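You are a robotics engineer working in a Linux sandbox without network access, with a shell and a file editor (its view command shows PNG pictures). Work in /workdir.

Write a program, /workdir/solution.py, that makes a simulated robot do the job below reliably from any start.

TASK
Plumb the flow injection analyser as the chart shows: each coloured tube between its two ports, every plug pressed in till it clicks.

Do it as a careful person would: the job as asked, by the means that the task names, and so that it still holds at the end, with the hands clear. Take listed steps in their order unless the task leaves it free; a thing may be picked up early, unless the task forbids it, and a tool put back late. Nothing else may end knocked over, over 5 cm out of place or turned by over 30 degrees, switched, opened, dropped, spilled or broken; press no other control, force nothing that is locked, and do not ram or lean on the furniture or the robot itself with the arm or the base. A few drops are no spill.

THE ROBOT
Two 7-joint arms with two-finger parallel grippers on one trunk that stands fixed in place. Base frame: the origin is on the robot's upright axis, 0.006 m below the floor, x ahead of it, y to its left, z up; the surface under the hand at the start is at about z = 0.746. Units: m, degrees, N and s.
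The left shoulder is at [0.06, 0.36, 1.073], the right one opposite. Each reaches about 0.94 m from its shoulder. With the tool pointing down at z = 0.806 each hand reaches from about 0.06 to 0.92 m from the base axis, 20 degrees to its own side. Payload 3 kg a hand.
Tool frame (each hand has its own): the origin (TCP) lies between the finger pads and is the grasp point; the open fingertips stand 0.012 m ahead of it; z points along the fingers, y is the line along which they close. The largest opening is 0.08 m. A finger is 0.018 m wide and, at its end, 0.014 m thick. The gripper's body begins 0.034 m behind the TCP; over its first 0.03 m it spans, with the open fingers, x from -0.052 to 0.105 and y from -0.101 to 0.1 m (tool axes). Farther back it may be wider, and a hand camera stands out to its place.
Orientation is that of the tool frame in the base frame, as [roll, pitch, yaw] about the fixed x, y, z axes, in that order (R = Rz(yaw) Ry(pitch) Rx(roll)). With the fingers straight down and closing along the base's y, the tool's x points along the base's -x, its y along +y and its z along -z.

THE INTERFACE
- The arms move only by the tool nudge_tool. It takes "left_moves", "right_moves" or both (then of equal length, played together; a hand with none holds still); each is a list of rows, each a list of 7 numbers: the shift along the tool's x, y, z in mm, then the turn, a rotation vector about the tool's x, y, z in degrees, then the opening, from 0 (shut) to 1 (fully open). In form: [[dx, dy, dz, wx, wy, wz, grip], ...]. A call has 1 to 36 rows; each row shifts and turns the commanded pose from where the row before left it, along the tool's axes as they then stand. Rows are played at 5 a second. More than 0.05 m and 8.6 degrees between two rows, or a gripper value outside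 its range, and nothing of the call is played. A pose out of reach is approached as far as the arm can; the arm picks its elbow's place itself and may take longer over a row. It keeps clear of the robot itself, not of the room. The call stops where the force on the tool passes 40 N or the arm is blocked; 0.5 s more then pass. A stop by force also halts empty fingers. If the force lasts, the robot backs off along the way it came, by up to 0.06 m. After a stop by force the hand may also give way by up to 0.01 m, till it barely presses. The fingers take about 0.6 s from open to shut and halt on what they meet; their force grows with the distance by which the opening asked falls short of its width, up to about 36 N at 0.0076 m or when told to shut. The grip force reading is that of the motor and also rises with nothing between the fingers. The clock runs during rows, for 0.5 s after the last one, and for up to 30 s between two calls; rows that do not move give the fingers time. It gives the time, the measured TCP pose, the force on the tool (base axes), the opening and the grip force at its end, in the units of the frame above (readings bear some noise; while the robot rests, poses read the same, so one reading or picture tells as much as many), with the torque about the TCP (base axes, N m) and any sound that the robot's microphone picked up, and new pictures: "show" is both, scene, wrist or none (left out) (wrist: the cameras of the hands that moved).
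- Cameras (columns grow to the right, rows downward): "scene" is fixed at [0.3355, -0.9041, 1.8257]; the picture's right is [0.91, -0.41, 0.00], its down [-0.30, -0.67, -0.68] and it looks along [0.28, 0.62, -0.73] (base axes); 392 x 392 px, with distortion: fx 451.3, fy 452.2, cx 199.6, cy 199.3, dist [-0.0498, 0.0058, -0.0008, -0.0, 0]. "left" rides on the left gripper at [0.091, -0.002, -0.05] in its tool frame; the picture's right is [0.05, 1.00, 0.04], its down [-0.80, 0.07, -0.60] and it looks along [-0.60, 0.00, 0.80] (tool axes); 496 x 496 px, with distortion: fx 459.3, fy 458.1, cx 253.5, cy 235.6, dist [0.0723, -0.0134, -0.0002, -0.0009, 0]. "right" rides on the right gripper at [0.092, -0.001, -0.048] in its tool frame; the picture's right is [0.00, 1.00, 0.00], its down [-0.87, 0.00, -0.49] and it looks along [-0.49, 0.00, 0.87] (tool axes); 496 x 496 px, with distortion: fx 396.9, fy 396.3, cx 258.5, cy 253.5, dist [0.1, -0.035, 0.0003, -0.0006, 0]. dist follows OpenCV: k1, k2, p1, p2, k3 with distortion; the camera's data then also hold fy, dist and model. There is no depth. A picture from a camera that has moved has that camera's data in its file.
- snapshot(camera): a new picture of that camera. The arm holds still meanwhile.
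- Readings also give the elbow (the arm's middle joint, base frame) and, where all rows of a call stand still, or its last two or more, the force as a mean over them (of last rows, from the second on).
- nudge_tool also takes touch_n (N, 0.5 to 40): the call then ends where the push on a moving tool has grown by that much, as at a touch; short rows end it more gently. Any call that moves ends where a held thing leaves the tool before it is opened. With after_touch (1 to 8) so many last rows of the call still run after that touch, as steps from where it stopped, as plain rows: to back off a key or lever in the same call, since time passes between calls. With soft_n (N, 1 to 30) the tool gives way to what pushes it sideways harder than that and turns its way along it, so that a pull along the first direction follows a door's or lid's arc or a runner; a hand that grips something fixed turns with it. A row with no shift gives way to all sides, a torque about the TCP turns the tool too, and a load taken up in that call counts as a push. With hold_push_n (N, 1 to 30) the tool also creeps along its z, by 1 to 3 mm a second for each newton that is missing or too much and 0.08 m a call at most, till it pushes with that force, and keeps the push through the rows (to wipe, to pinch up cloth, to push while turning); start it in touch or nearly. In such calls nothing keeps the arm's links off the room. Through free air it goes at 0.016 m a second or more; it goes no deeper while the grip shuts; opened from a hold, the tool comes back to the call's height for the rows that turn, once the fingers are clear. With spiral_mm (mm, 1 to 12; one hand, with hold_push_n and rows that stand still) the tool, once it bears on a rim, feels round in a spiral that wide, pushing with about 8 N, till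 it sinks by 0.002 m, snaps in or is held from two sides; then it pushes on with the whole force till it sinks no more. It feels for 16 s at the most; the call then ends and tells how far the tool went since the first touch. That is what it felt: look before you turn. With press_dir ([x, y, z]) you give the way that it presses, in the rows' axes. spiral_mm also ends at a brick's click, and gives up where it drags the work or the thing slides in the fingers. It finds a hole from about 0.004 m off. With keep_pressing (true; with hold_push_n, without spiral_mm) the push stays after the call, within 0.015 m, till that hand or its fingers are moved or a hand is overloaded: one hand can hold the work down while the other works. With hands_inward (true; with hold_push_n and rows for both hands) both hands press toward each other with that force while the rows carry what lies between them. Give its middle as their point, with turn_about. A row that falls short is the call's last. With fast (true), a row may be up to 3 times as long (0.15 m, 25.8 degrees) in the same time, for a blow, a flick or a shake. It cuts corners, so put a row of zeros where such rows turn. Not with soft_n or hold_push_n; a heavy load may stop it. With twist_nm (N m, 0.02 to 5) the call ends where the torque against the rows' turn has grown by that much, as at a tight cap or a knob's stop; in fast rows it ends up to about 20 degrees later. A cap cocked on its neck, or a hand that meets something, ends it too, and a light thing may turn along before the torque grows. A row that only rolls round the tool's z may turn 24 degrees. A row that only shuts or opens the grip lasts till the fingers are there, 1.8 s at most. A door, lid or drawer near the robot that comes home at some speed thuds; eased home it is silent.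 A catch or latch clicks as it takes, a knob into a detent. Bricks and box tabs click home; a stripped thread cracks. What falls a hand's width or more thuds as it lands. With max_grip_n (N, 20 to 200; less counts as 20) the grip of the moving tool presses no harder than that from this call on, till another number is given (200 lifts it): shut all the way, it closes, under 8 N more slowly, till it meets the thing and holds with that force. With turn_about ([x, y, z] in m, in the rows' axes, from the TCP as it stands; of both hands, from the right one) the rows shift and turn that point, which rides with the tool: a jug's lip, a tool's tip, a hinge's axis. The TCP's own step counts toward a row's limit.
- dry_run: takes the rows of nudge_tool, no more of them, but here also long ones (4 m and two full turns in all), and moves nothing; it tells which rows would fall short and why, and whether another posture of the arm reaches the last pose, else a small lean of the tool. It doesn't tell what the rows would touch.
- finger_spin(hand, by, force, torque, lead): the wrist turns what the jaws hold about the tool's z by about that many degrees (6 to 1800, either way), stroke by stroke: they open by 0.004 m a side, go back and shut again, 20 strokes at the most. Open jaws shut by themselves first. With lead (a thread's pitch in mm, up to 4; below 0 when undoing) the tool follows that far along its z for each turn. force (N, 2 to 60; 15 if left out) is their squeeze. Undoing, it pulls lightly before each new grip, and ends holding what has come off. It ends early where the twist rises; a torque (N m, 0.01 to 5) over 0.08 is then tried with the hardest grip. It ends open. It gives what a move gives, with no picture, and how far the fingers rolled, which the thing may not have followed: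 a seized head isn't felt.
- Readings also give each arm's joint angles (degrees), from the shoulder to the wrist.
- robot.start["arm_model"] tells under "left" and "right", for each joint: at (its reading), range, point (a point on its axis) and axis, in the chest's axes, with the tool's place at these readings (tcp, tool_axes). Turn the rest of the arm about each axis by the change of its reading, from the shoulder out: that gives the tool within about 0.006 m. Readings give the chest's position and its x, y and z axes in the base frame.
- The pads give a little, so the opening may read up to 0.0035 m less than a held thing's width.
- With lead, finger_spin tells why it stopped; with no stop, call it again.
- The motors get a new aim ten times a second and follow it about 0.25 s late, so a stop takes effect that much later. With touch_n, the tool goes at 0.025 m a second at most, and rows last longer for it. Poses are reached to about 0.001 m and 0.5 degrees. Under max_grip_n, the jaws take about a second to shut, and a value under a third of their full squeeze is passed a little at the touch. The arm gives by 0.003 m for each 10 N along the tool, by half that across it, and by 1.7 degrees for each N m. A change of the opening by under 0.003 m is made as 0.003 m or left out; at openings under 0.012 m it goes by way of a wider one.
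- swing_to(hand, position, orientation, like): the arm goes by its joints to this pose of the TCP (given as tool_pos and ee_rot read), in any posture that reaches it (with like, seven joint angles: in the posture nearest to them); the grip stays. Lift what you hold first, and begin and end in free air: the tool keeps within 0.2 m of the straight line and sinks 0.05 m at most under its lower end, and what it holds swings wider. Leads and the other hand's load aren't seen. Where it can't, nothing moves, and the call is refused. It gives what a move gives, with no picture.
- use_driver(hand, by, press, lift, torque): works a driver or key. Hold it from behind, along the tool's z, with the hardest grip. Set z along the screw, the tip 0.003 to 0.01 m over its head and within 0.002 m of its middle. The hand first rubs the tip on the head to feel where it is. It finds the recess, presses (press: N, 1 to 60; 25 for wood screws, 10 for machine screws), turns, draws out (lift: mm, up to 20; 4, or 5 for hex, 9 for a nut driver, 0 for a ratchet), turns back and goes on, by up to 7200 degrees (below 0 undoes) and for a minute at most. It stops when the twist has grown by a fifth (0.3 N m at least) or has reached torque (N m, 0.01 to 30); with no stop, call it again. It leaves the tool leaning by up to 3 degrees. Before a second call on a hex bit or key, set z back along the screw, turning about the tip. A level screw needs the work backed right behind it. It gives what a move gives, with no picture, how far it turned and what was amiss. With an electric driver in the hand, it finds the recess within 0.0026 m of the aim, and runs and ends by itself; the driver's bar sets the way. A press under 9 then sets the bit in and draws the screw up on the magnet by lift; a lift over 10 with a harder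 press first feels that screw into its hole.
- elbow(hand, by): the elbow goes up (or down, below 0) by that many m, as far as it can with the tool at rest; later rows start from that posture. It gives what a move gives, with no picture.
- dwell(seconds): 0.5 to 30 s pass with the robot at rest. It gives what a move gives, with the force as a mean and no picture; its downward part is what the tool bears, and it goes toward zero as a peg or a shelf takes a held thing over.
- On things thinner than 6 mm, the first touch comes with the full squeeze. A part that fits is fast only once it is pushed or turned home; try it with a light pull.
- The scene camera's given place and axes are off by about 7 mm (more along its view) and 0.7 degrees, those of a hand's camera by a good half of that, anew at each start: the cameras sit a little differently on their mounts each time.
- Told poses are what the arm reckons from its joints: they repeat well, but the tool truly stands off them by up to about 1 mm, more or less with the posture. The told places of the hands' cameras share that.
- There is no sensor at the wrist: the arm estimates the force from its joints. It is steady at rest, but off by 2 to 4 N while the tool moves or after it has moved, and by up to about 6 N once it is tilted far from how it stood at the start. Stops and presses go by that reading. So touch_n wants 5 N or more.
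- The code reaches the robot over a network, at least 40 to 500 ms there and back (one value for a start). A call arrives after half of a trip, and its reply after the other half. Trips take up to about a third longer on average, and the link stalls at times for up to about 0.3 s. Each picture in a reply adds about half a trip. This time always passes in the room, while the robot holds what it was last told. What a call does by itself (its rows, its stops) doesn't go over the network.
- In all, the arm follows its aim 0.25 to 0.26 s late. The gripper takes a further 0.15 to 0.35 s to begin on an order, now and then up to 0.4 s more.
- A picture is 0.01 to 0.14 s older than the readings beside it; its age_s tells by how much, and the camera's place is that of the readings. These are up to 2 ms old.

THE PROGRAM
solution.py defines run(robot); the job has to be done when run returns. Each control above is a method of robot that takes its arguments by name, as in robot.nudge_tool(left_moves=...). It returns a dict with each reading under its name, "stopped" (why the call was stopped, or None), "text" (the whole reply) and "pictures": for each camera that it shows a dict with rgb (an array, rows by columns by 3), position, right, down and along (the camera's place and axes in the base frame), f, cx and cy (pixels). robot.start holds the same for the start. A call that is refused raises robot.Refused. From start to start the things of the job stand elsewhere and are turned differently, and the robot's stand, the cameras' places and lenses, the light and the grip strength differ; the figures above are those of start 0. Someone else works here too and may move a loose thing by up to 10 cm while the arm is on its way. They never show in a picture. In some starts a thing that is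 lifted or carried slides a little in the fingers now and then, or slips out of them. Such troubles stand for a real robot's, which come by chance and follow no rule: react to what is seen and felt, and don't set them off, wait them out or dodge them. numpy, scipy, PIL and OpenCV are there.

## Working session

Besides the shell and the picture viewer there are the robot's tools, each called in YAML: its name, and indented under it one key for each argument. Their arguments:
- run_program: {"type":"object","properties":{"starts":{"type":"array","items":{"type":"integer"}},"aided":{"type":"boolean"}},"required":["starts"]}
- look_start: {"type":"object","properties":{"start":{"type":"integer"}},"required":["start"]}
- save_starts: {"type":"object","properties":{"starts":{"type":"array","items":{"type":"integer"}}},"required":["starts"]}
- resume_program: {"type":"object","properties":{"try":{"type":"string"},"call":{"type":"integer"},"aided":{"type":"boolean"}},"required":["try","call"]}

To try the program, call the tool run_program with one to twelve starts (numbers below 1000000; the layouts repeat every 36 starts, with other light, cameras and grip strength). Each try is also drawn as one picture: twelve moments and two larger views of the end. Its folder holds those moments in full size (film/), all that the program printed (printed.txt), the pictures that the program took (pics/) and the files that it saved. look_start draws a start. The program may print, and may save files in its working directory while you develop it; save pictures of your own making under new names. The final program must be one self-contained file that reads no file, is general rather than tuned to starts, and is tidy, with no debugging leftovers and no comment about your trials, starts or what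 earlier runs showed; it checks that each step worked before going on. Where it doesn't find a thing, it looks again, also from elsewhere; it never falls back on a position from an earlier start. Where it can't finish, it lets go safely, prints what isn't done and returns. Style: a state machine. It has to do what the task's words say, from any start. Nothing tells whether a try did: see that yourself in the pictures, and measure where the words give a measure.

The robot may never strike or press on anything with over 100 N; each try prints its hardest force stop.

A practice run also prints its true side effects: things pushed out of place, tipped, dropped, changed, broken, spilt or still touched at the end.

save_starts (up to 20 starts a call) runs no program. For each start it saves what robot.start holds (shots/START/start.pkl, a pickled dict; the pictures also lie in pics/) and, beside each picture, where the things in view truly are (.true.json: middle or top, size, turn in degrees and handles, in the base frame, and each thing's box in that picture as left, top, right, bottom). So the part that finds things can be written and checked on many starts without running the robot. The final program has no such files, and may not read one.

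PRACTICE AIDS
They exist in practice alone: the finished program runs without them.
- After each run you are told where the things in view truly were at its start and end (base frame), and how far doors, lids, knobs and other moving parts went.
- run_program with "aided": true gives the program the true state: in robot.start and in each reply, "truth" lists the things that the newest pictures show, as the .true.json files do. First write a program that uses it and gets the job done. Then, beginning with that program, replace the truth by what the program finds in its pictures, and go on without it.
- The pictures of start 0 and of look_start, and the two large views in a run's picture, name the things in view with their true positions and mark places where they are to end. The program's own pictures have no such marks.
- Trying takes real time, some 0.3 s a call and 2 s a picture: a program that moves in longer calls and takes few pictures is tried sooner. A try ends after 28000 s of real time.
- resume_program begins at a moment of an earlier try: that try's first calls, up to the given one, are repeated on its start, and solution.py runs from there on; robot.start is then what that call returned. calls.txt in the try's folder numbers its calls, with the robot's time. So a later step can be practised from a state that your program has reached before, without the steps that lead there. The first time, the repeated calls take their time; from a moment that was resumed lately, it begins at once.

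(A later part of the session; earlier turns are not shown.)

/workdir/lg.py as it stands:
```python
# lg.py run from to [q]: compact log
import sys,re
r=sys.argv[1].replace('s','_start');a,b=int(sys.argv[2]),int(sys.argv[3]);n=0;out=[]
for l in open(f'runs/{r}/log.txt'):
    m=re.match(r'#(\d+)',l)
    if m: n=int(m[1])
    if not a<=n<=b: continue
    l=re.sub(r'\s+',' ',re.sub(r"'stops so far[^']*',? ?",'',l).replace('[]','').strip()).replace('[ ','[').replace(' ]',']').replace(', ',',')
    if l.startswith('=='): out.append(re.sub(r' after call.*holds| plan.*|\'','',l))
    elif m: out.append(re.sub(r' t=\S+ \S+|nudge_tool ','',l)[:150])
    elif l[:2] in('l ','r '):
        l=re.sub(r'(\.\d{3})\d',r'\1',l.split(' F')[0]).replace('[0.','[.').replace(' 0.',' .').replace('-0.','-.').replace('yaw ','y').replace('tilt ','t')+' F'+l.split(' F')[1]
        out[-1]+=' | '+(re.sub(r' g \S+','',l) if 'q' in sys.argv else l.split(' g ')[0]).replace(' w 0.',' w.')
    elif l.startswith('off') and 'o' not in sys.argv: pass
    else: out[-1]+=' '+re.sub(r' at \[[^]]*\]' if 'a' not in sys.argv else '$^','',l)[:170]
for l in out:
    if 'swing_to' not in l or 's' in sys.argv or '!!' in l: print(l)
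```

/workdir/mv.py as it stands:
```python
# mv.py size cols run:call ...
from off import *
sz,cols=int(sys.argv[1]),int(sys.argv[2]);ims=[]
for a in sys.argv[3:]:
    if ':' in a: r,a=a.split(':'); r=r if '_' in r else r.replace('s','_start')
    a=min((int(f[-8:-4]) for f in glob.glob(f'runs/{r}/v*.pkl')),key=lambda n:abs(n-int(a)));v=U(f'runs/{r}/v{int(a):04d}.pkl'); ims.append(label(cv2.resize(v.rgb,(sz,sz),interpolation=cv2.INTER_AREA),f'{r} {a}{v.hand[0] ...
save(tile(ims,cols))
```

```bash
cd /workdir && cat src/g_rig.py src/h_plan.py
```

```text
# ---------------------------------------------------------------- the robot


class Setback(Exception):
    """A step did not go as planned; the state machine takes stock and goes on."""


FAST, STEADY, SLOW, CREEP = 0.04, 0.018, 0.008, 0.001  # metres a row
SHUT, AJAR, WIDE = 0.0, 0.021, 0.03  # openings round a plug
TURN_A_ROW, ROWS_A_CALL = 8.0, 36
DRIFT = np.radians(12)  # how far a joint may stray from the planned posture

# Where the hands are, and how their arms stand there.
Stance = namedtuple("Stance", "poses joints")


class Rig:
    """The robot's readings and moves. Every move is first checked against the room and the other arm."""

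    def __init__(self, robot):
        self.robot = robot
        self.reply = start = robot.start
        chest = Pose(np.array(start["chest position"]), np.array(start["chest axes"]).T)
        self.fixes = {hand: np.zeros(6) for hand in HANDS}
        self.chains = {}
        for hand in HANDS:
            camera = self.pose(hand).inverse().then(View(start["pictures"][hand], hand, self.fixes[hand]).eye)
            self.chains[hand] = Chain(start["arm_model"][hand], chest, SIDE[hand], camera)
        self.asked = {hand: min(self.width(hand), FULL_OPENING) for hand in HANDS}
        self.floor, self.room = TABLE_GUESS, {}
        self.clicks = self.pops = 0
        self.chance, self.whim = np.random.default_rng(0), 0.0

    # ------------------------------------------------------------ readings

    def call(self, control, **arguments):
        try:
            self.reply = getattr(self.robot, control)(**arguments)
        except self.robot.Refused as refusal:
            raise Setback(f"refused: {refusal}") from refusal
        sounds = [line for line in self.reply["text"].splitlines() if line.startswith("heard")]
        self.clicks += any("snap" in line or "click" in line for line in sounds)
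        self.pops += any("pop" in line for line in sounds)
        return self.reply["stopped"]

    def pose(self, hand):
        axes = Rotation.from_euler("xyz", self.reply[f"{hand}_ee_rot"], degrees=True).as_matrix()
        return Pose(np.array(self.reply[f"{hand}_tool_pos"], float), axes)

    def joints(self, hand):
        return np.radians(self.reply[f"{hand}_joint angles"])

    def stance(self):
        return Stance(*({hand: reading(hand) for hand in HANDS} for reading in (self.pose, self.joints)))

    def width(self, hand):
        return float(self.reply[f"{hand}_width"])

    def force(self, hand):
        return np.array(self.reply[f"{hand}_ft_force"], float)

    def look(self, hand):
        bodies = [arm_body(self.chains[each], self.joints(each), self.pose(each), self.width(each)) for each in HANDS]
        return View(self.robot.snapshot(camera=hand)["pictures"][hand], hand, self.fixes[hand], bodies)

    def aimed(self, hand, target, yaw, lean, distance):
        """The tool's pose from which its camera looks at the target, leaning this far from plumb."""
        camera = self.chains[hand].camera
        R = fingers_down(yaw, lean - angle_between(camera.R[:, 2], UP))
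        return Pose(np.asarray(target) - R @ (camera.p + distance * camera.R[:, 2]), R)

    # ------------------------------------------------------------ foresight

    def body(self, hand, pose, joints):
        return arm_body(self.chains[hand], joints, pose, max(self.width(hand), self.asked[hand]))

    def gaps(self, bodies, moving):
        """The gaps between the arms, and from the moving ones to the table and each thing in the room."""
        gaps = [bodies["left"].gap(bodies["right"])] if len(bodies) == 2 else []
        for hand in moving:
            gaps.append(bodies[hand].low[2] - self.floor + 0.004)
            gaps += [bodies[hand].gap(thing) for thing in self.room.values()]
        return np.array(gaps)

    def strain(self, poses, opening=AJAR, fingers=True):
        """How awkward it is to hold one hand or both at these poses; infinite if it can't be done."""
        cost, bodies = 0.0, {}
        for hand, pose in poses.items():
            chain = self.chains[hand]
            joints = chain.reach(pose)
            if joints is None or chain.ease(joints) < 5:
                return np.inf
            cost += (max(0.0, 24 - chain.ease(joints)) / 10) ** 3
            bodies[hand] = arm_body(chain, joints, pose, opening, fingers)
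        gaps = self.gaps(bodies, poses)
        if gaps.min() < 0.003:
            return np.inf
        gaps[0] -= 0.008 * (len(poses) == 2)
        return cost + float(np.sum((np.maximum(0.011 - gaps, 0) / 0.008) ** 2))

    def cheapest(self, options, strain):
        """The (cost, option) with the least sum of its own cost and its strain; (inf, None) if none works.

        After a setback some whim is added to the costs, so that a step is not tried twice in the same way.
        """
        best = (np.inf, None)
        options = [(cost + self.whim * self.chance.random(), option) for cost, option in options]
        for cost, option in sorted(options, key=lambda pair: pair[0]):
            if cost >= best[0] - 0.2:
                break
            best = min(best, (cost + strain(option), option), key=lambda pair: pair[0])
        return best

    def paths(self, poses, goals, pace):
        """Each moving hand's pose at every row on the straight way to its goal."""
        rows = 1.0
        for hand, goal in goals.items():
            way = self.chains[hand].way(poses[hand], goal, np.linspace(0, 1, 17))
            turning = 16 * max(norm(a.step_to(b)[3:]) for a, b in zip(way, way[1:]))
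            rows = max(rows, norm(goal.p - poses[hand].p) / pace, turning / TURN_A_ROW)
        # Speeding up over four rows, one period of a hanging tube, leaves it without swing.
        speed = np.convolve(np.ones(int(np.ceil(rows))), np.ones(4 if pace > SLOW else 1))
        parts = np.cumsum([0, *speed]) / speed.sum()
        return {hand: self.chains[hand].way(poses[hand], goal, parts) for hand, goal in goals.items()}

    def foresee(self, stance, goals, pace, allowed=None):
        """The stance after a straight move; None unless it keeps its margin, or as much of it as its ends do."""
        paths = self.paths(stance.poses, goals, pace)
        stances = [stance]
        for row in list(zip(*paths.values()))[1:]:
            poses, joints = map(dict, stances[-1])
            for hand, pose in zip(paths, row):
                chain = self.chains[hand]
                solved = chain.solve(pose, joints[hand])
                if solved is None or np.abs(solved - joints[hand]).max() > 0.5:
                    return None
                if chain.ease(solved) < min(0.0, chain.ease(stance.joints[hand]) - 3.0):
                    return None
                poses[hand], joints[hand] = pose, solved
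            if allowed and not allowed(poses):
                return None
            stances.append(Stance(poses, joints))

        def gaps(at):
            return self.gaps({hand: self.body(hand, at.poses[hand], at.joints[hand]) for hand in HANDS}, goals)

        first, last = gaps(stance), gaps(stances[-1])
        least = np.minimum(np.clip(last, 0.0, pace / 2), first) - 0.0015
        return stances[-1] if all(last >= least) and all(all(gaps(at) >= least) for at in stances[1:-1]) else None

    def settled(self, stance):
        """The same poses, with those elbows upright again that have strayed and have room to come back."""
        bodies = {hand: self.body(hand, stance.poses[hand], stance.joints[hand]) for hand in HANDS}
        joints = dict(stance.joints)
        for hand, pose in stance.poses.items():
            upright = self.chains[hand].reach(pose)
            if upright is not None and np.abs(upright - joints[hand]).max() > DRIFT:
                tidied = {**bodies, hand: self.body(hand, pose, upright)}
                if all(self.gaps(tidied, [hand]) > np.minimum(self.gaps(bodies, [hand]) - 0.002, 0.005)):
                    bodies, joints[hand] = tidied, upright
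        return Stance(stance.poses, joints)

    def varied(self, via, ends, size):
        """A random stop near this one: shifted by about `size`, and turned part way to an end or upright."""
        stop, common = {}, self.chance.normal(size=3)
        for hand, pose in via.items():
            chain = self.chains[hand]
            shift = size * (0.6 * common + self.chance.random() * (self.chance.normal(size=3) + SIDE[hand] * EY))
            others = [*(end[hand] for end in ends), Pose(pose.p, fingers_down(chain.yaw(pose)))]
            pose, = chain.way(pose, others[self.chance.integers(3)], min(1.0, 12 * size * self.chance.random()))
            stop[hand] = pose.shifted(shift).at_height(via[hand].p[2] + 0.6 * abs(shift[2]))
        return stop

    def find_way(self, vias, goals, allowed):
        """Stops near these vias through which the hands get to their goals."""
        for least in (0.0, 0.02, 0.04, 0.06, 0.09, 0.12):
            stance, stops = self.stance(), []
            for via in vias:
                for size in least + np.linspace(0, 0.1, 20):
                    stop = self.varied(via, (stance.poses, goals), size)
                    there = self.foresee(stance, stop, FAST, allowed)
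                    there = there and self.settled(there)
                    if there and via is not vias[-1]:
                        stance, stops = there, [*stops, stop]
                        break
                    if there and self.foresee(there, goals, FAST, allowed):
                        return [*stops, stop, goals]
        raise Setback("no clear way")

    # ------------------------------------------------------------ moves

    def play(self, steps, **options):
        """Sends each hand's steps as rows; gives why they were stopped, if they were."""
        moves = {f"{hand}_moves": [[*map(float, step), self.asked[hand] / FULL_OPENING] for step in rows]
                 for hand, rows in steps.items()}
        for first in range(0, max(map(len, moves.values())), ROWS_A_CALL):
            part = {name: rows[first:first + ROWS_A_CALL] for name, rows in moves.items()}
            stopped = self.call("nudge_tool", **part, **options)
            if stopped:
                return stopped
        return None

    def jaws(self, hand, opening):
        self.asked[hand] = opening
        self.play({hand: [np.zeros(6)]})

    def shift(self, hand, by, pace, **options):
        """A short, straight and unchecked move, for work in contact."""
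        count = max(1, round(norm(by) / pace))
        pose = self.pose(hand)
        return self.play({hand: [pose.step_to(pose.shifted(by / count))] * count}, **options)

    def follow(self, goals, pace, **options):
        paths = self.paths(self.stance().poses, goals, pace)
        stopped = self.play({hand: [a.step_to(b) for a, b in zip(path, path[1:])] for hand, path in paths.items()},
                            **options)
        if stopped:
            raise Setback(stopped)
        if any(norm(self.pose(hand).p - goal.p) > 0.015 for hand, goal in goals.items()):
            raise Setback("an arm fell short")

    def settle(self):
        """Brings strayed elbows back, in swings so short that the tools stay in place."""
        for hand, upright in self.settled(self.stance()).joints.items():
            pose, joints = self.pose(hand), self.joints(hand)
            angles = Rotation.from_matrix(pose.R).as_euler("xyz", degrees=True).tolist()
            swings = int(np.ceil(np.abs(upright - joints).max() / (2 * DRIFT)))
            with contextlib.suppress(Setback):
                for like in np.degrees(np.linspace(joints, upright, swings + 1)[1:]):
                    self.call("swing_to", hand=hand, position=pose.p.tolist(), orientation=angles, like=like.tolist())

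    def go(self, *choices, pace=STEADY, **options):
        """Moves straight to the first of these goals, each for one hand or both, to which the way is clear."""
        for goals in choices:
            if self.foresee(self.stance(), goals, pace):
                return self.follow(goals, pace, **options)
        raise Setback("no straight way")

    def move(self, hand, pose, pace=SLOW, **options):
        self.go({hand: pose}, pace=pace, **options)

    def travel(self, goals, height=0.0, vias=None, allowed=None):
        """Takes the hands to their goals by any clear way: near these vias, or else at least this high."""
        if vias is None:
            vias = [{hand: poses[hand].at_height(max(poses[hand].p[2], height)) for hand in goals}
                    for poses in (self.stance().poses, goals)]
        for stop in self.find_way(vias, goals, allowed):
            if any(np.abs(self.pose(hand).step_to(pose)).max() > 3 for hand, pose in stop.items()):
                self.follow(stop, FAST)
            self.settle()


# ---------------------------------------------------------------- the room

BACK_OF_TABLE, BOTTLE_HEIGHT = 0.85, 0.21


def analyser_parts(panel):
    parts = {
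        "housing": [(-0.085, -0.18, -0.046), (0.085, 0.18, -0.004)],
        "bar": [(0.085, -0.18, -0.046), (0.145, 0.18, 0.009)],
        "modules": [(0.095, -0.17, 0.0), (0.14, 0.165, 0.036)],
        "pump": [(0.096, 0.12, 0.0), (0.137, 0.161, 0.044)],
    }
    return {name: Body.block(panel.pose, *panel.scale * np.array(box)) for name, box in parts.items()}


def find_standing(view, table, known):
    """A wall in front of the unknown things, such as bottles, that this view shows at the back of the table."""
    grid = level_grid((BACK_OF_TABLE, 1.12), (-0.8, 0.8), table, 0.004)
    broad = np.log(cv2.medianBlur(view.sample(grid).astype(np.uint8), 13) + np.float32(12))
    edges = ndimage.morphological_gradient(broad, (4, 4, 1)).max(-1) > 0.22
    unseen = ~view.shows(grid)
    for body in (*view.bodies, *known):
        unseen |= body.hides(view.eye.p, grid.reshape(-1, 3)).reshape(unseen.shape)
    edges &= ~ndimage.maximum_filter(unseen, 9)
    patches = ndimage.label(edges)[0]
    edges &= np.bincount(patches.ravel())[patches] > 45
    strips = zip(np.array_split(grid, 80, axis=1), np.array_split(edges, 80, axis=1))
    boxes = [(strip[there].min(0) - [0.012, 0.012, 0], strip[there].max(0) + [0.08, 0.012, BOTTLE_HEIGHT])
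             for strip, there in strips if there.any()]
    return Body(Pose(np.zeros(3), np.eye(3)), boxes, edges=boxes)


# ---------------------------------------------------------------- grips and plans

# A grip is the tool's pose in the plug's frame. Its slant tips the tool toward its camera.
Hold = namedtuple("Hold", "kind grip hang")
Seat = namedtuple("Seat", "port yaw slant")
Plan = namedtuple("Plan", "cost fitter helper seats")

SPREAD_APART = 12.0  # the helper's slant over the fitter's, which keeps the two hands apart
RUN_UP = 0.13  # how far behind an offered plug the fitter begins
TUBE_LENGTH = 0.215  # how far a plug hangs under the hand that holds the other
TETHER = 0.15  # how far apart a tube's plugs may be carried


def rear_grip(slant):
    """From behind, in line with the plug."""
    back = 0.0045 + 0.006 * abs(np.sin(np.radians(slant)))
    return Pose(-back * UP, turn(EY, -slant)).backed(0.0055)


def cross_grip(along, slant, depth=0.006):
    """Across the plug, this far toward its tip, with the camera on the tip's side."""
    return Pose(along * UP, turn(EY, -90 - slant)).backed(depth)


def front_grip(slant, scale):
    return cross_grip(BODY_HALF * scale + 0.002 + 0.003 * np.sin(np.radians(slant)), slant, 0.005)


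def slant_of(grip):
    """The slant of a grip across the plug."""
    return float(np.degrees(np.arctan2(-grip.R[2, 2], grip.R[2, 0])))


def outlet(hold):
    """The side, in the tool's axes, on which the tube leaves the fingers."""
    return EX if hold.grip.R[2, 0] < -0.5 else -EX


def levelled(plug):
    return Pose(plug.p, frame(plug.R[:, 2] * [1, 1, 0], UP))


class Planner:
    """Chooses the hands' poses for the steps in which they work together."""

    def __init__(self, rig, panel):
        self.rig, self.panel = rig, panel
        ahead = np.clip(panel.pose.p[0] - 0.18, 0.45, 0.53)
        self.clearing = np.array([ahead, 0.0, panel.table + 0.38])  # free air in front of the analyser

    def seated(self, port, yaw):
        """The pose of a plug that is home in this port."""
        return Pose(self.panel.port(port) + UP * BODY_HALF * self.panel.scale, fingers_down(yaw))

    def seat(self, fitter, port, facing, coming=None):
        """The best way to stand over a port, with the tube leaving the hand toward `facing`.

        A turn from the yaw `coming` twists the tube, so it costs too.
        """
        options = []
        for off in range(-90, 91, 15):
            yaw = self.rig.chains[fitter].yaw(self.seated(port, facing + off))
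            cost = (off / 45) ** 2 + (0.0 if coming is None else abs(yaw - coming) / 150)
            options += [(cost + abs(slant) / 6, Seat(port, yaw, slant)) for slant in (0, 8, -8, 14, -14, 20, -20)]
        return self.rig.cheapest(options, lambda seat: self.rig.strain(
            {fitter: self.seated(port, seat.yaw).then(rear_grip(seat.slant))}))

    def blindness(self, fitter, pressing, watching):
        """The cost of a helper's camera that misses the port, or looks along the same line as the fitter's."""
        chains = self.rig.chains
        own, other = pressing.then(chains[fitter].camera), watching.then(chains[OTHER[fitter]].camera)
        port = pressing.p - 0.02 * UP
        in_line = np.cos(np.radians(bearing(own.p - port) - bearing(other.p - port))) ** 6
        seen = other.into([port, port + 0.04 * UP])
        return 1.5 * in_line + 10 * max(0.0, np.abs(seen[:, :2] / seen[:, 2:]).max() - 0.42)

    def meeting(self, fitter, helper_grip, slant, port=None, pressing=None):
        """The best (plug, helper) poses for a handover: in the clearing, or beside the tube's first port.

        With `pressing`, the helper also waits and watches there while the fitter stands at that pose.
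        """
        helper, side = OTHER[fitter], SIDE[fitter]
        options = []
        for off, tilt, roll in itertools.product((0, -20, 20, -40), (58, 48, 68), (20, 0, 35)):
            yaw = side * (90 + off)
            place = self.clearing if port is None else self.panel.port(port) - 0.1 * heading(yaw) + 0.125 * UP
            plug = Pose(place, fingers_down(yaw, -tilt - slant))
            waiting = plug.turned(UP, -side * roll).then(helper_grip)
            cost = abs(off) / 40 + abs(tilt - 58) / 20 + abs(roll - 20) / 40
            options.append((cost + (self.blindness(fitter, pressing, waiting) if pressing else 0.0), (plug, waiting)))

        def strain(option):
            plug, waiting = option
            taking = plug.then(rear_grip(slant))
            cost = self.rig.strain({fitter: taking, helper: waiting}, fingers=False)
            if cost < np.inf:
                cost += 0.3 * self.rig.strain({fitter: taking.backed(RUN_UP)})
            if pressing and cost < np.inf:
                cost += max(self.rig.strain({fitter: pressing.shifted(UP * lift), helper: waiting})
                            for lift in (0.01, 0.07, 0.13))
            return cost

        return self.rig.cheapest(options, strain)

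    def lookout(self, fitter, pressing):
        """The best pose from which the free helper watches the fitter press."""
        rig, helper = self.rig, OTHER[fitter]
        options = []
        for off, lean, distance in itertools.product(range(-60, 21, 20), (76, 66, 56), (0.21, 0.25, 0.3, 0.36)):
            pose = rig.aimed(helper, pressing.p + 0.04 * UP, SIDE[fitter] * (90 + off), lean, distance)
            cost = abs(off + 20) / 80 + (76 - lean) / 15 + 15 * (distance - 0.21)
            options.append((cost + self.blindness(fitter, pressing, pose), pose))
        return rig.cheapest(options, lambda pose: max(
            rig.strain({fitter: pressing.shifted([0, -0.012 * SIDE[fitter], lift]), helper: pose})
            for lift in (0.02, 0.11)))

    def link(self, fitter, ports):
        """The best plan for this hand to fit a tube between these ports."""
        best, side = Plan(np.inf, fitter, OTHER[fitter], None), SIDE[fitter]
        for one, two in (ports, ports[::-1]):
            places = np.array([self.panel.port(one), self.panel.port(two)])
            if norm(places[:, :2] - self.rig.chains[fitter].points[0, :2]).max() > 0.86:
                continue
            cost_one, first = self.seat(fitter, one, -75 * side)
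            cost_two, second = self.seat(fitter, two, bearing(places[0] - places[1]), 90 * side)
            if cost_one + cost_two < best.cost:
                grip = front_grip(max(second.slant, 0) + SPREAD_APART, self.panel.scale)
                pressing = self.seated(one, first.yaw).then(rear_grip(first.slant))
                cost = cost_one + cost_two + self.meeting(fitter, grip, second.slant, one, pressing)[0]
                best = min(best, best._replace(cost=cost, seats=(first, second)), key=lambda plan: plan.cost)
        return best
```

```bash
cd /workdir && grep -n -i "setback\|!!" runs/015_start16/log.txt | cut -c1-260 | head -40; python lg.py 015s16 755 800 | cut -c1-220
```

```text
2020:!! purple, release: stopped in row 10 (left hand): the force on the tool passed its limit at 41 N (the readings are from after the stop); the commanded pose is now the measured one
2185:!! purple, hand_over: the plug has turned in the fingers
2427:!! black, line_up: no straight way
2434:!! black, bring_first: the port can't be reached with this grip
2438:!! black, bring_first: the port can't be reached with this grip
2442:!! black, bring_first: the port can't be reached with this grip
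2932:!! black, hand_over: the plug has turned in the fingers
2981:!! black, line_up: no straight way
2989:!! black, bring_second: the port can't be reached with this grip
2995:!! black, bring_second: the port can't be reached with this grip
3001:!! black, bring_second: the port can't be reached with this grip
3035:!! black, unplug: the jaws closed to 0.0 mm
3066:!! black, pick: the tube can't be reached
3263:!! black, hand_over: the plug has turned in the fingers
3430:!! black, hand_over: the plug doesn't show in the fingers
3443:!! black, hand_over: the plug has turned in the fingers
3915:!! all tubes are plumbed
#755 6 | r [.501 -.033 1.059] y80 t88.4 F[-0.4,1.8,-0.4] w.0399
#756 1 | r [.501 -.033 1.059] y79 t88.4 F[-0.3,2.2,-0.4] w.0119
== purple bring_first {left: (rear,[-0.0,-0.0,-10.5],-90),right: (front,[4.9,0.0,14.0],12)}
#757 6 | l [.494 .024 1.105] y-82 t2.3 F[-0.3,-0.9,-0.9] w.0121 | r [.457 -.081 1.049] y77 t67.8 F[-0.6,2.3,-1.6] w.0119
#760 6 | l [.502 .047 .990] y-75 t.0 F[-2.2,0.3,-3.1] w.0121 | r [.465 -.060 1.070] y74 t47.9 F[-0.4,1.8,-1.0] w.0119
#761 8 | l [.635 -.062 .935] y-75 t.1 F[-0.5,0.5,-1.9] w.0121 | r [.597 -.169 1.014] y74 t48.1 F[-1.7,1.8,-1.2] w.0119
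#762 look left
#763 6 | l [.634 -.061 .852] y-75 t.1 F[-0.8,0.5,-0.5] w.0121 | r [.597 -.170 .933] y74 t48.1 F[-0.4,1.2,-1.1] w.0119
#764 5 | l [.635 -.062 .815] y-75 t.4 F[0.1,-0.8,-1.1] w.0121 | r [.598 -.169 .895] y74 t47.9 F[0.2,1.1,-0.8] w.0119
== purple line_up {left: (rear,[-0.0,-0.0,-10.5],-90),right: (front,[4.9,0.0,14.0],12)}
#765 look left
#766 look right anchor True [-0.29 0.04 0.] anchor False [0. 0. 0.] fit73 locate v[765,766] 0.69 [0.79 0.58] d=[0.6 0. 0.4] lean=[-1. -0.7] tilt 1.3 TRUE err [0. -1.1 -0.] tilt 0
#767 2 to port [-0.38 0.3 -6.21] | l [.635 -.063 .809] y-75 t.8 F[-0.9,-1.0,-0.3] w.0121
#768 1 to port [-0.28 0.2 -4.61] | l [.635 -.063 .808] y-75 t.8 F[-0.5,-0.4,1.1] w.0121
#769 1 to port [0.12 0. -4.11] | l [.635 -.062 .807] y-75 t.8 F[-0.8,-1.2,0.0] w.0121
#770 1 to port [0.22 0.1 -2.91] | l [.635 -.062 .806] y-75 t.8 F[-0.6,-0.7,-1.0] w.0121
#771 1 to port [0.42 -0.1 -1.61] | l [.634 -.062 .805] y-75 t.8 F[-1.7,-0.4,-1.2] w.0121
#772 1 to port [0.32 0.1 -0.81] | l [.635 -.062 .804] y-75 t.8 F[-1.5,0.0,-1.2] w.0121
== purple press {left: (rear,[-0.8,-0.1,-10.9],-91),right: (front,[4.9,0.0,14.0],12)} mouth [0.6352 -0.063 0.8035]
#773 1 to port [0.42 -0.1 -0.21] | l [.634 -.062 .803] y-75 t.8 F[-1.6,-0.3,-0.6] w.0121
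#774 1 to port [0.32 -0.1 -0.01] | l [.635 -.062 .803] y-75 t.8 F[-1.5,-0.2,0.7] w.0121
#775 2 to port [0.37 0. 1.58] | l [.635 -.063 .801] y-75 t1.2 F[-3.3,-0.9,2.3] w.0121
#776 2 to port [0.3 -0.11 1.78] | l [.635 -.062 .801] y-75 t1.0 F[-2.2,-2.1,4.8] w.0121
#777 2 to port [0.21 -0.16 2.58] | l [.635 -.062 .800] y-75 t1.1 F[-3.8,-0.8,8.5] w.0121
#778 2 to port [0.38 0.01 3.08] | l [.634 -.062 .800] y-75 t1.1 F[-2.2,-1.8,11.7] w.0121
#779 2 to port [0.1 0.06 3.88] | l [.635 -.063 .799] y-75 t1.1 F[-4.0,0.1,15.1] w.0121
#780 2 to port [0.22 0.05 6.09] | l [.634 -.062 .797] y-75 t1.1 F[-1.9,-0.7,13.7] w.0121
#781 2 ['heard: snap'] to port [0.22 -0.35 8.19] | l [.634 -.062 .795] y-75 t1.1 F[-1.7,-0.3,15.6] w.0121
#782 4 to port [0.37 -0.5 8.18] | l [.635 -.062 .795] y-75 t1.2 F[-0.5,-1.2,-2.2] w.0121
== purple release {left: (rear,[-0.8,-0.1,-10.9],-91),right: (front,[4.9,0.0,14.0],12)}
#783 1 | l [.635 -.062 .795] y-75 t1.2 F[-0.7,-0.6,-2.0] w.0211
#784 3 | l [.635 -.061 .819] y-75 t1.2 F[-0.2,-1.3,-1.2] w.0211
#785 1 | l [.635 -.061 .819] y-75 t1.2 F[-0.1,-1.1,-1.3] w.0401
#786 10 ['stopped in row 10 (left hand): the force on the tool passed its limit at 41 N (the readings are from after the stop); the commanded pose is  | l [.626 -.059 .897] y-76 t6.3 F[-1.6,0.0,-0.2] w.0401 !! purple,rel
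== purple take_stock {right: (front,[4.9,0.0,14.0],12)}
#787 dwell 0 {'seconds': 1.0} ['heard: thud',]
#788 1 | r [.602 -.165 .903] y74 t48.2 F[-0.5,2.4,0.1] w.03
#789 8 | r [.609 -.225 .956] y74 t48.2 F[-0.9,0.8,-0.5] w.03
#790 1 | l [.625 -.061 .896] y-76 t5.8 F[-0.3,-0.5,-2.3] w.0401
#791 8 | l [.626 -.068 .975] y-76 t5.8 F[-2.6,0.3,-2.0] w.0401
== purple unplug {}
#792 13 | l [.605 -.060 .988] y0 t14.6 F[-1.2,-0.2,-1.4] w.08 | r [.499 -.360 1.100] y40 t.2 F[1.5,0.5,-0.3] w.03
#793 look left TRACK moved [16.7 -21.1 0.] 4.8
#794 28 | l [.664 -.083 .929] y-195 t.1 F[-1.4,-0.5,-0.8] w.026
#796 4 | l [.663 -.084 .894] y-195 t.0 F[-1.1,0.7,-0.9] w.026
#797 11 | l [.663 -.084 .813] y-195 t.0 F[-1.0,0.1,-2.7] w.026
#798 9 {'touch_n': 12} | l [.663 -.083 .794] y-195 t.0 F[-1.6,-0.4,-0.7] w.026
#799 1 | l [.664 -.081 .795] y-195 t.1 F[-0.7,2.3,-0.1] w.0121
#800 10 ['heard: pop',] | l [.663 -.084 .824] y-195 t.1 F[0.3,1.2,-2.1] w.0121
```

```bash
cd /workdir && python lg.py 015s9 765 800 | cut -c1-220; cat src/z_debug.py
```

```text
#766 8 | l [.51 .06 1.083] y-54 t47.8 F[-1.3,-0.6,1.3] w.012 | r [.582 -.028 1.003] y75 t.2 F[-1.6,-1.2,-0.3] w.0122
#767 7 | l [.597 -.045 1.029] y-54 t47.9 F[-2.7,-0.1,1.5] w.012 | r [.67 -.133 .949] y75 t.2 F[-2.4,-0.5,0.3] w.0122
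#768 look right
#769 6 | l [.597 -.045 .947] y-54 t48.2 F[-1.4,-0.2,3.3] w.012 | r [.670 -.133 .866] y75 t.1 F[-2.5,-0.7,0.6] w.0122
#770 5 | l [.598 -.044 .908] y-54 t47.9 F[-1.0,-0.5,3.3] w.012 | r [.670 -.134 .828] y75 t.2 F[-2.0,-0.2,-0.4] w.0122
== black line_up {right: (rear,[0.0,0.0,-9.9],-90),left: (front,[4.9,0.0,14.0],12)}
#771 look right
#772 look left anchor True [-0. -0.14 0.] anchor True [-0.9 0.72 0.] fit82 locate v[771,772] 0.70 [0.73 0.68] d=[1.1 -0.1 -0.] lean=[-0. 0.1] tilt 0.2
#773 3 to port [0.69 -0.81 -5.37] | r [.669 -.132 .821] y75 t.3 F[-2.6,-0.5,-0.1] w.0122
#774 1 to port [-0.11 -0.01 -4.37] | r [.670 -.132 .820] y75 t.3 F[-2.0,-0.8,-0.5] w.0122
#775 1 to port [-0.01 -0.11 -3.47] | r [.670 -.132 .819] y75 t.3 F[-2.1,-0.4,-0.2] w.0122
#776 1 to port [-0.01 0.09 -2.47] | r [.670 -.133 .818] y75 t.3 F[-1.5,-0.6,0.4] w.0122
#777 1 to port [-0.11 -0.01 -1.27] | r [.670 -.132 .817] y75 t.3 F[-1.8,0.0,0.9] w.0122
#778 1 to port [-0.01 0.09 -0.57] | r [.670 -.133 .816] y75 t.3 F[-2.3,0.3,0.8] w.0122
== black press {right: (rear,[-1.1,0.1,-9.9],-90),left: (front,[4.9,0.0,14.0],12)} mouth [0.6702 -0.1328 0.8163]
#779 1 to port [-0.31 -0.31 0.33] | r [.670 -.132 .816] y75 t.3 F[-3.0,-0.9,1.9] w.0122
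#780 1 to port [-0.31 -0.31 0.53] | r [.670 -.132 .815] y75 t.3 F[-3.2,-1.0,2.9] w.0122
#781 1 to port [-0.31 -0.11 1.03] | r [.670 -.132 .815] y75 t.3 F[-3.4,-1.3,3.9] w.0122
#782 2 to port [-0.13 -0.16 1.33] | r [.670 -.132 .815] y75 t.4 F[-3.7,-0.5,7.7] w.0122
#783 2 to port [0.12 -0.07 2.33] | r [.670 -.132 .814] y75 t.3 F[-1.9,-2.2,9.8] w.0122
#784 2 to port [0.32 -0.17 3.13] | r [.669 -.132 .813] y75 t.3 F[-2.8,-1.7,13.2] w.0122
#785 2 to port [0.25 -0.31 3.73] | r [.669 -.132 .812] y75 t.4 F[-3.7,-0.1,16.4] w.0122
#786 2 to port [0.25 -0.21 4.43] | r [.669 -.132 .811] y75 t.4 F[-4.9,-1.1,19.5] w.0122
#787 2 ['heard: snap'] to port [0.18 -0.09 7.73] | r [.669 -.133 .808] y75 t.6 F[-2.4,-0.3,17.0] w.0122
#788 3 to port [0.27 -0.06 8.13] | r [.670 -.132 .808] y75 t.4 F[-1.9,-0.9,0.6] w.0122
== black release {right: (rear,[-1.1,0.1,-9.9],-90),left: (front,[4.9,0.0,14.0],12)}
#789 1 | r [.67 -.132 .808] y75 t.4 F[-2.7,-1.1,0.1] w.0212
#790 3 | r [.670 -.133 .831] y75 t.4 F[-2.2,-0.8,-0.4] w.0212
#791 1 | r [.670 -.133 .832] y75 t.3 F[-1.6,-0.6,-0.6] w.0402
#792 10 ['heard: thud','stopped in row 10 (left hand): the held thing left the tool; the commanded pose is now the measured one'] | r [.670 -.133 .943] y75 t.0 F[-3.5,-1.4,-0.3] w.0402 !! black,release: stopped in row 10
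== black take_stock {left: (front,[4.9,0.0,14.0],12)}
#793 dwell 0 {'seconds': 1.0}
#794 1 | l [.598 -.045 .908] y-54 t47.7 F[-3.0,-0.5,1.6] w.03
#795 8 | l [.585 .012 .962] y-54 t47.7 F[-1.6,-2.6,0.7] w.03
#796 1 | r [.670 -.133 .943] y75 t.1 F[-2.3,-0.9,-0.6] w.0402
#797 8 | r [.670 -.133 1.023] y75 t.1 F[-2.5,-1.2,-0.5] w.0402
== black unplug {}
#798 17 | l [.499 .359 1.113] y-40 t.1 F[-0.8,-2.7,-0.6] w.03 | r [.700 -.139 .996] y-25 t30.2 F[-1.0,-0.9,0.0] w.08
#799 look right
#800 10 | r [.67 -.134 .943] y15 t.1 F[-1.3,-0.7,0.6] w.0256


# ======== DEBUG ========
import pickle, time, io, os, traceback, builtins, base64, zlib
np.set_printoptions(precision=4, suppress=True, linewidth=220)
T0 = time.time()
D = dict(calls=0, pics=0, truth=None, job=None, fits=[], steps=0)
def log(*a):
    with open('log.txt', 'a') as f: builtins.print(*a, file=f)
def print(*a):
    D['n'] = D.get('n', 0) + 1; log('!!', *a)
    if 'plumbed' in str(a[0]): builtins.print(*a, f"({D['n'] - 1} setbacks)")
class _P(pickle.Pickler):
    def persistent_id(self, o):
        if isinstance(o, type) and o in (Pose, Panel, Palette, Body, Hold, Seat, Plan, Chain, Fit, View, Witness, Rig, Planner, Stance): return o.__name__
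        if o is D.get('robot'): return '_robot'
class _U(pickle.Unpickler):
    def persistent_load(self, n): return D['robot'] if n == '_robot' else globals()[n]
def dump(o, f):
    with open(f, 'wb') as h: _P(h, 4).dump(o)
_call = Rig.call
def call(self, control, **kw):
    r = _call(self, control, **kw); D['calls'] += 1; l = self.reply
    extra = [x[:260] for x in l['text'].split('\n') if not x.startswith(('left_', 'right_', 'chest', 'time')) and 'joints allow' not in x]
    hs = [h for h in HANDS if h + '_moves' in kw or kw.get('hand') == h]
    log(f"#{D['calls']} t={l['time']} [{time.time()-T0:.0f}s] {control} {max([len(kw.get(h+'_moves',[])) for h in HANDS])}", {k: v for k, v in kw.items() if 'moves' not in k} or '', extra or '')
    if D.get('state') in ('press', 'line_up') and D['job'].plan.fitter in D['job'].holds: log('     to port', (1000 * D['job'].tip_to_port()).round(2))
    for h in hs:
        p = self.pose(h); q = self.chains[h].reach(p)
        log(f"     {h[0]} {p.p} yaw {self.chains[h].yaw(p):.0f} tilt {angle_between(p.R[:,2],-UP):.1f} F{l[h+'_ft_force']} w {l[h+'_width']} g {l[h+'_grasp_force']} q{np.round(l[h+'_joint angles']).astype(int).tolist()} dq {None if q is None else int(np.abs(np.degrees(q)-l[h+'_joint angles']).max())}")
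    return r
Rig.call = call
def look(self, hand):
    r = self.robot.snapshot(camera=hand); D['calls'] += 1; D['pics'] += 1
    v = View(r["pictures"][hand], hand, self.fixes[hand], [arm_body(self.chains[e], self.joints(e), self.pose(e), self.width(e)) for e in HANDS]); v.n = D['calls']
    v.state = {k: x for k, x in self.reply.items() if k not in ('pictures', 'arm_model', 'truth', 'text')}; v.truth = r.get('truth')
    b = v.bodies; v.bodies = [Body(x.pose, x.boxes) for x in b]; dump(v, f"v{v.n:04d}.pkl"); v.bodies = b
    log(f"#{D['calls']} look {hand}")
    return v
Rig.look = look
def note(kind, ws, guess, r, **more):
    if r is None: return log('     ', kind, 'none', [w.view.n for w in ws])
    guess = guess or r.plug
    c = D['job'].colour; tr = [t for w in ws for t in (w.view.truth or []) if t['name'].startswith(f'{c} l')]
    t = min(tr, key=lambda t: norm(t['centre'] - r.plug.p), default=None)
    log(f"     fit{len(D['fits'])} {kind} v{[w.view.n for w in ws]} {r.score:.2f} {r.scores.round(2)} d={(1000*guess.into(r.plug.p)).round(1)} lean={np.degrees(r.plug.R[:,2]@guess.R[:,:2]).round(1)} at {r.plug.p} tilt {angle_between(r.plug.R[:,2],-UP):.1f}",
        '' if t is None else f"TRUE err {(1000*(r.plug.backed(-.0015).p-t['centre'])).round(1)} tilt {t.get('tilt')}")
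    D['fits'].append(dict(views=[(w.view.n, w.view.eye) for w in ws], guess=guess, fit=r, colour=c, state=D['state'], kind=kind, **more))
_fit, _locate, _hanging, _lying = fit_plug, locate, find_hanging, find_lying
def fit_plug(ws, guess, spread, seeds=1):
    r = _fit(ws, guess, spread, seeds)
    if spread is SWUNG: note('swung', ws, guess, r, spread=spread, seeds=seeds)
    return r
def locate(ws, guess, spreads, slack):
    r = _locate(ws, guess, spreads, slack); note('locate', ws, guess, r, spread=spreads, slack=slack); return r
def find_hanging(ws, top):
    r = _hanging(ws, top); note('hang', ws, None, r, top=top); return r
def find_lying(w, *a):
    r = _lying(w, *a)
    if D['state'] == 'pick':
        for x in r: note('lying', [w], None, x)
    return r
_anchor, _track = anchor, track
def anchor(v, *a):
    e = v.eye.p; r = _anchor(v, *a); log('     anchor', r, (1000 * (v.eye.p - e)).round(2)); return r
def track(v, p, *a):
    r = _track(v, p, *a)
    if r is not p: log('     TRACK moved', (1000 * (r.pose.p - p.pose.p)).round(1), round(r.yaw - p.yaw, 2))
    return r
_play = Rig.play
def play(self, steps, **k):
    a = {h: (self.pose(h), self.joints(h)) for h in HANDS}; r = _play(self, steps, **k)
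    with open('moves.pkl', 'ab') as f: _P(f, 4).dump((D['calls'], a, steps, {h: (self.pose(h), self.joints(h)) for h in HANDS}, r))
    return r
Rig.play = play
_follow = Rig.follow
def follow(self, goals, pace, **k):
    _follow(self, goals, pace, **k)
    if pace <= SLOW: log('     off', *[((1000 * (self.pose(h).p - p.p)).round(1), (1000 * (self.pose(h).backed(-.03).p - p.backed(-.03).p)).round(1)) for h, p in goals.items()])
Rig.follow = follow
_step = Job.step
def step(self, state):
    D['job'] = self; n = D['state'] = state.__name__
    if n not in ('choose',):
        log(f"== {self.colour} {n} after call {D['calls']} t={self.rig.reply['time']} holds { {h:(x.kind,(1000*x.grip.p).round(1).tolist(),round(slant_of(x.grip))) for h,x in self.holds.items()} } plan {self.plan and (round(self.plan.cost,1),self.plan.fitter,[(s.port,round(s.yaw),s.slant) for s in self.plan.seats])}")
        rep = self.rig.reply; self.rig.reply = {k: x for k, x in rep.items() if k not in ('pictures', 'arm_model', 'truth')}
        dump((self.__dict__, n), f"s{D['calls']:04d}.pkl"); self.rig.reply = rep
        dump(D['fits'], 'fits.pkl')
    if n == 'press': log('     mouth', self.over_port(0.0).p)
    if STOP(self, n): return None
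    return _step(self, state)
Job.step = step
def run(robot):
    D['robot'] = robot
    try:
        if RESUME:
            job = Job.__new__(Job); d, n = _U(io.BytesIO(zlib.decompress(base64.b64decode(RESUME[1])))).load()
            job.__dict__.update(d); job.rig.reply = robot.start; D['calls'] = RESUME[0]; D['job'] = job; D['state'] = 'x'
            state = EXPERIMENT(job) if EXPERIMENT else getattr(job, n)
            while state is not None: state = job.step(state)
        else:
            Job(robot).run()
    except Exception:
        builtins.print(traceback.format_exc()[-900:]); log(traceback.format_exc())
    dump(D['fits'], 'fits.pkl')
    log('END', time.time() - T0)
STOP = lambda job, n: False
RESUME = EXPERIMENT = None
```

```bash
cd /workdir && python mv.py 496 3 015s16:762 765 766 793 015s9:771 772 && echo ok
```

```text
ok
```

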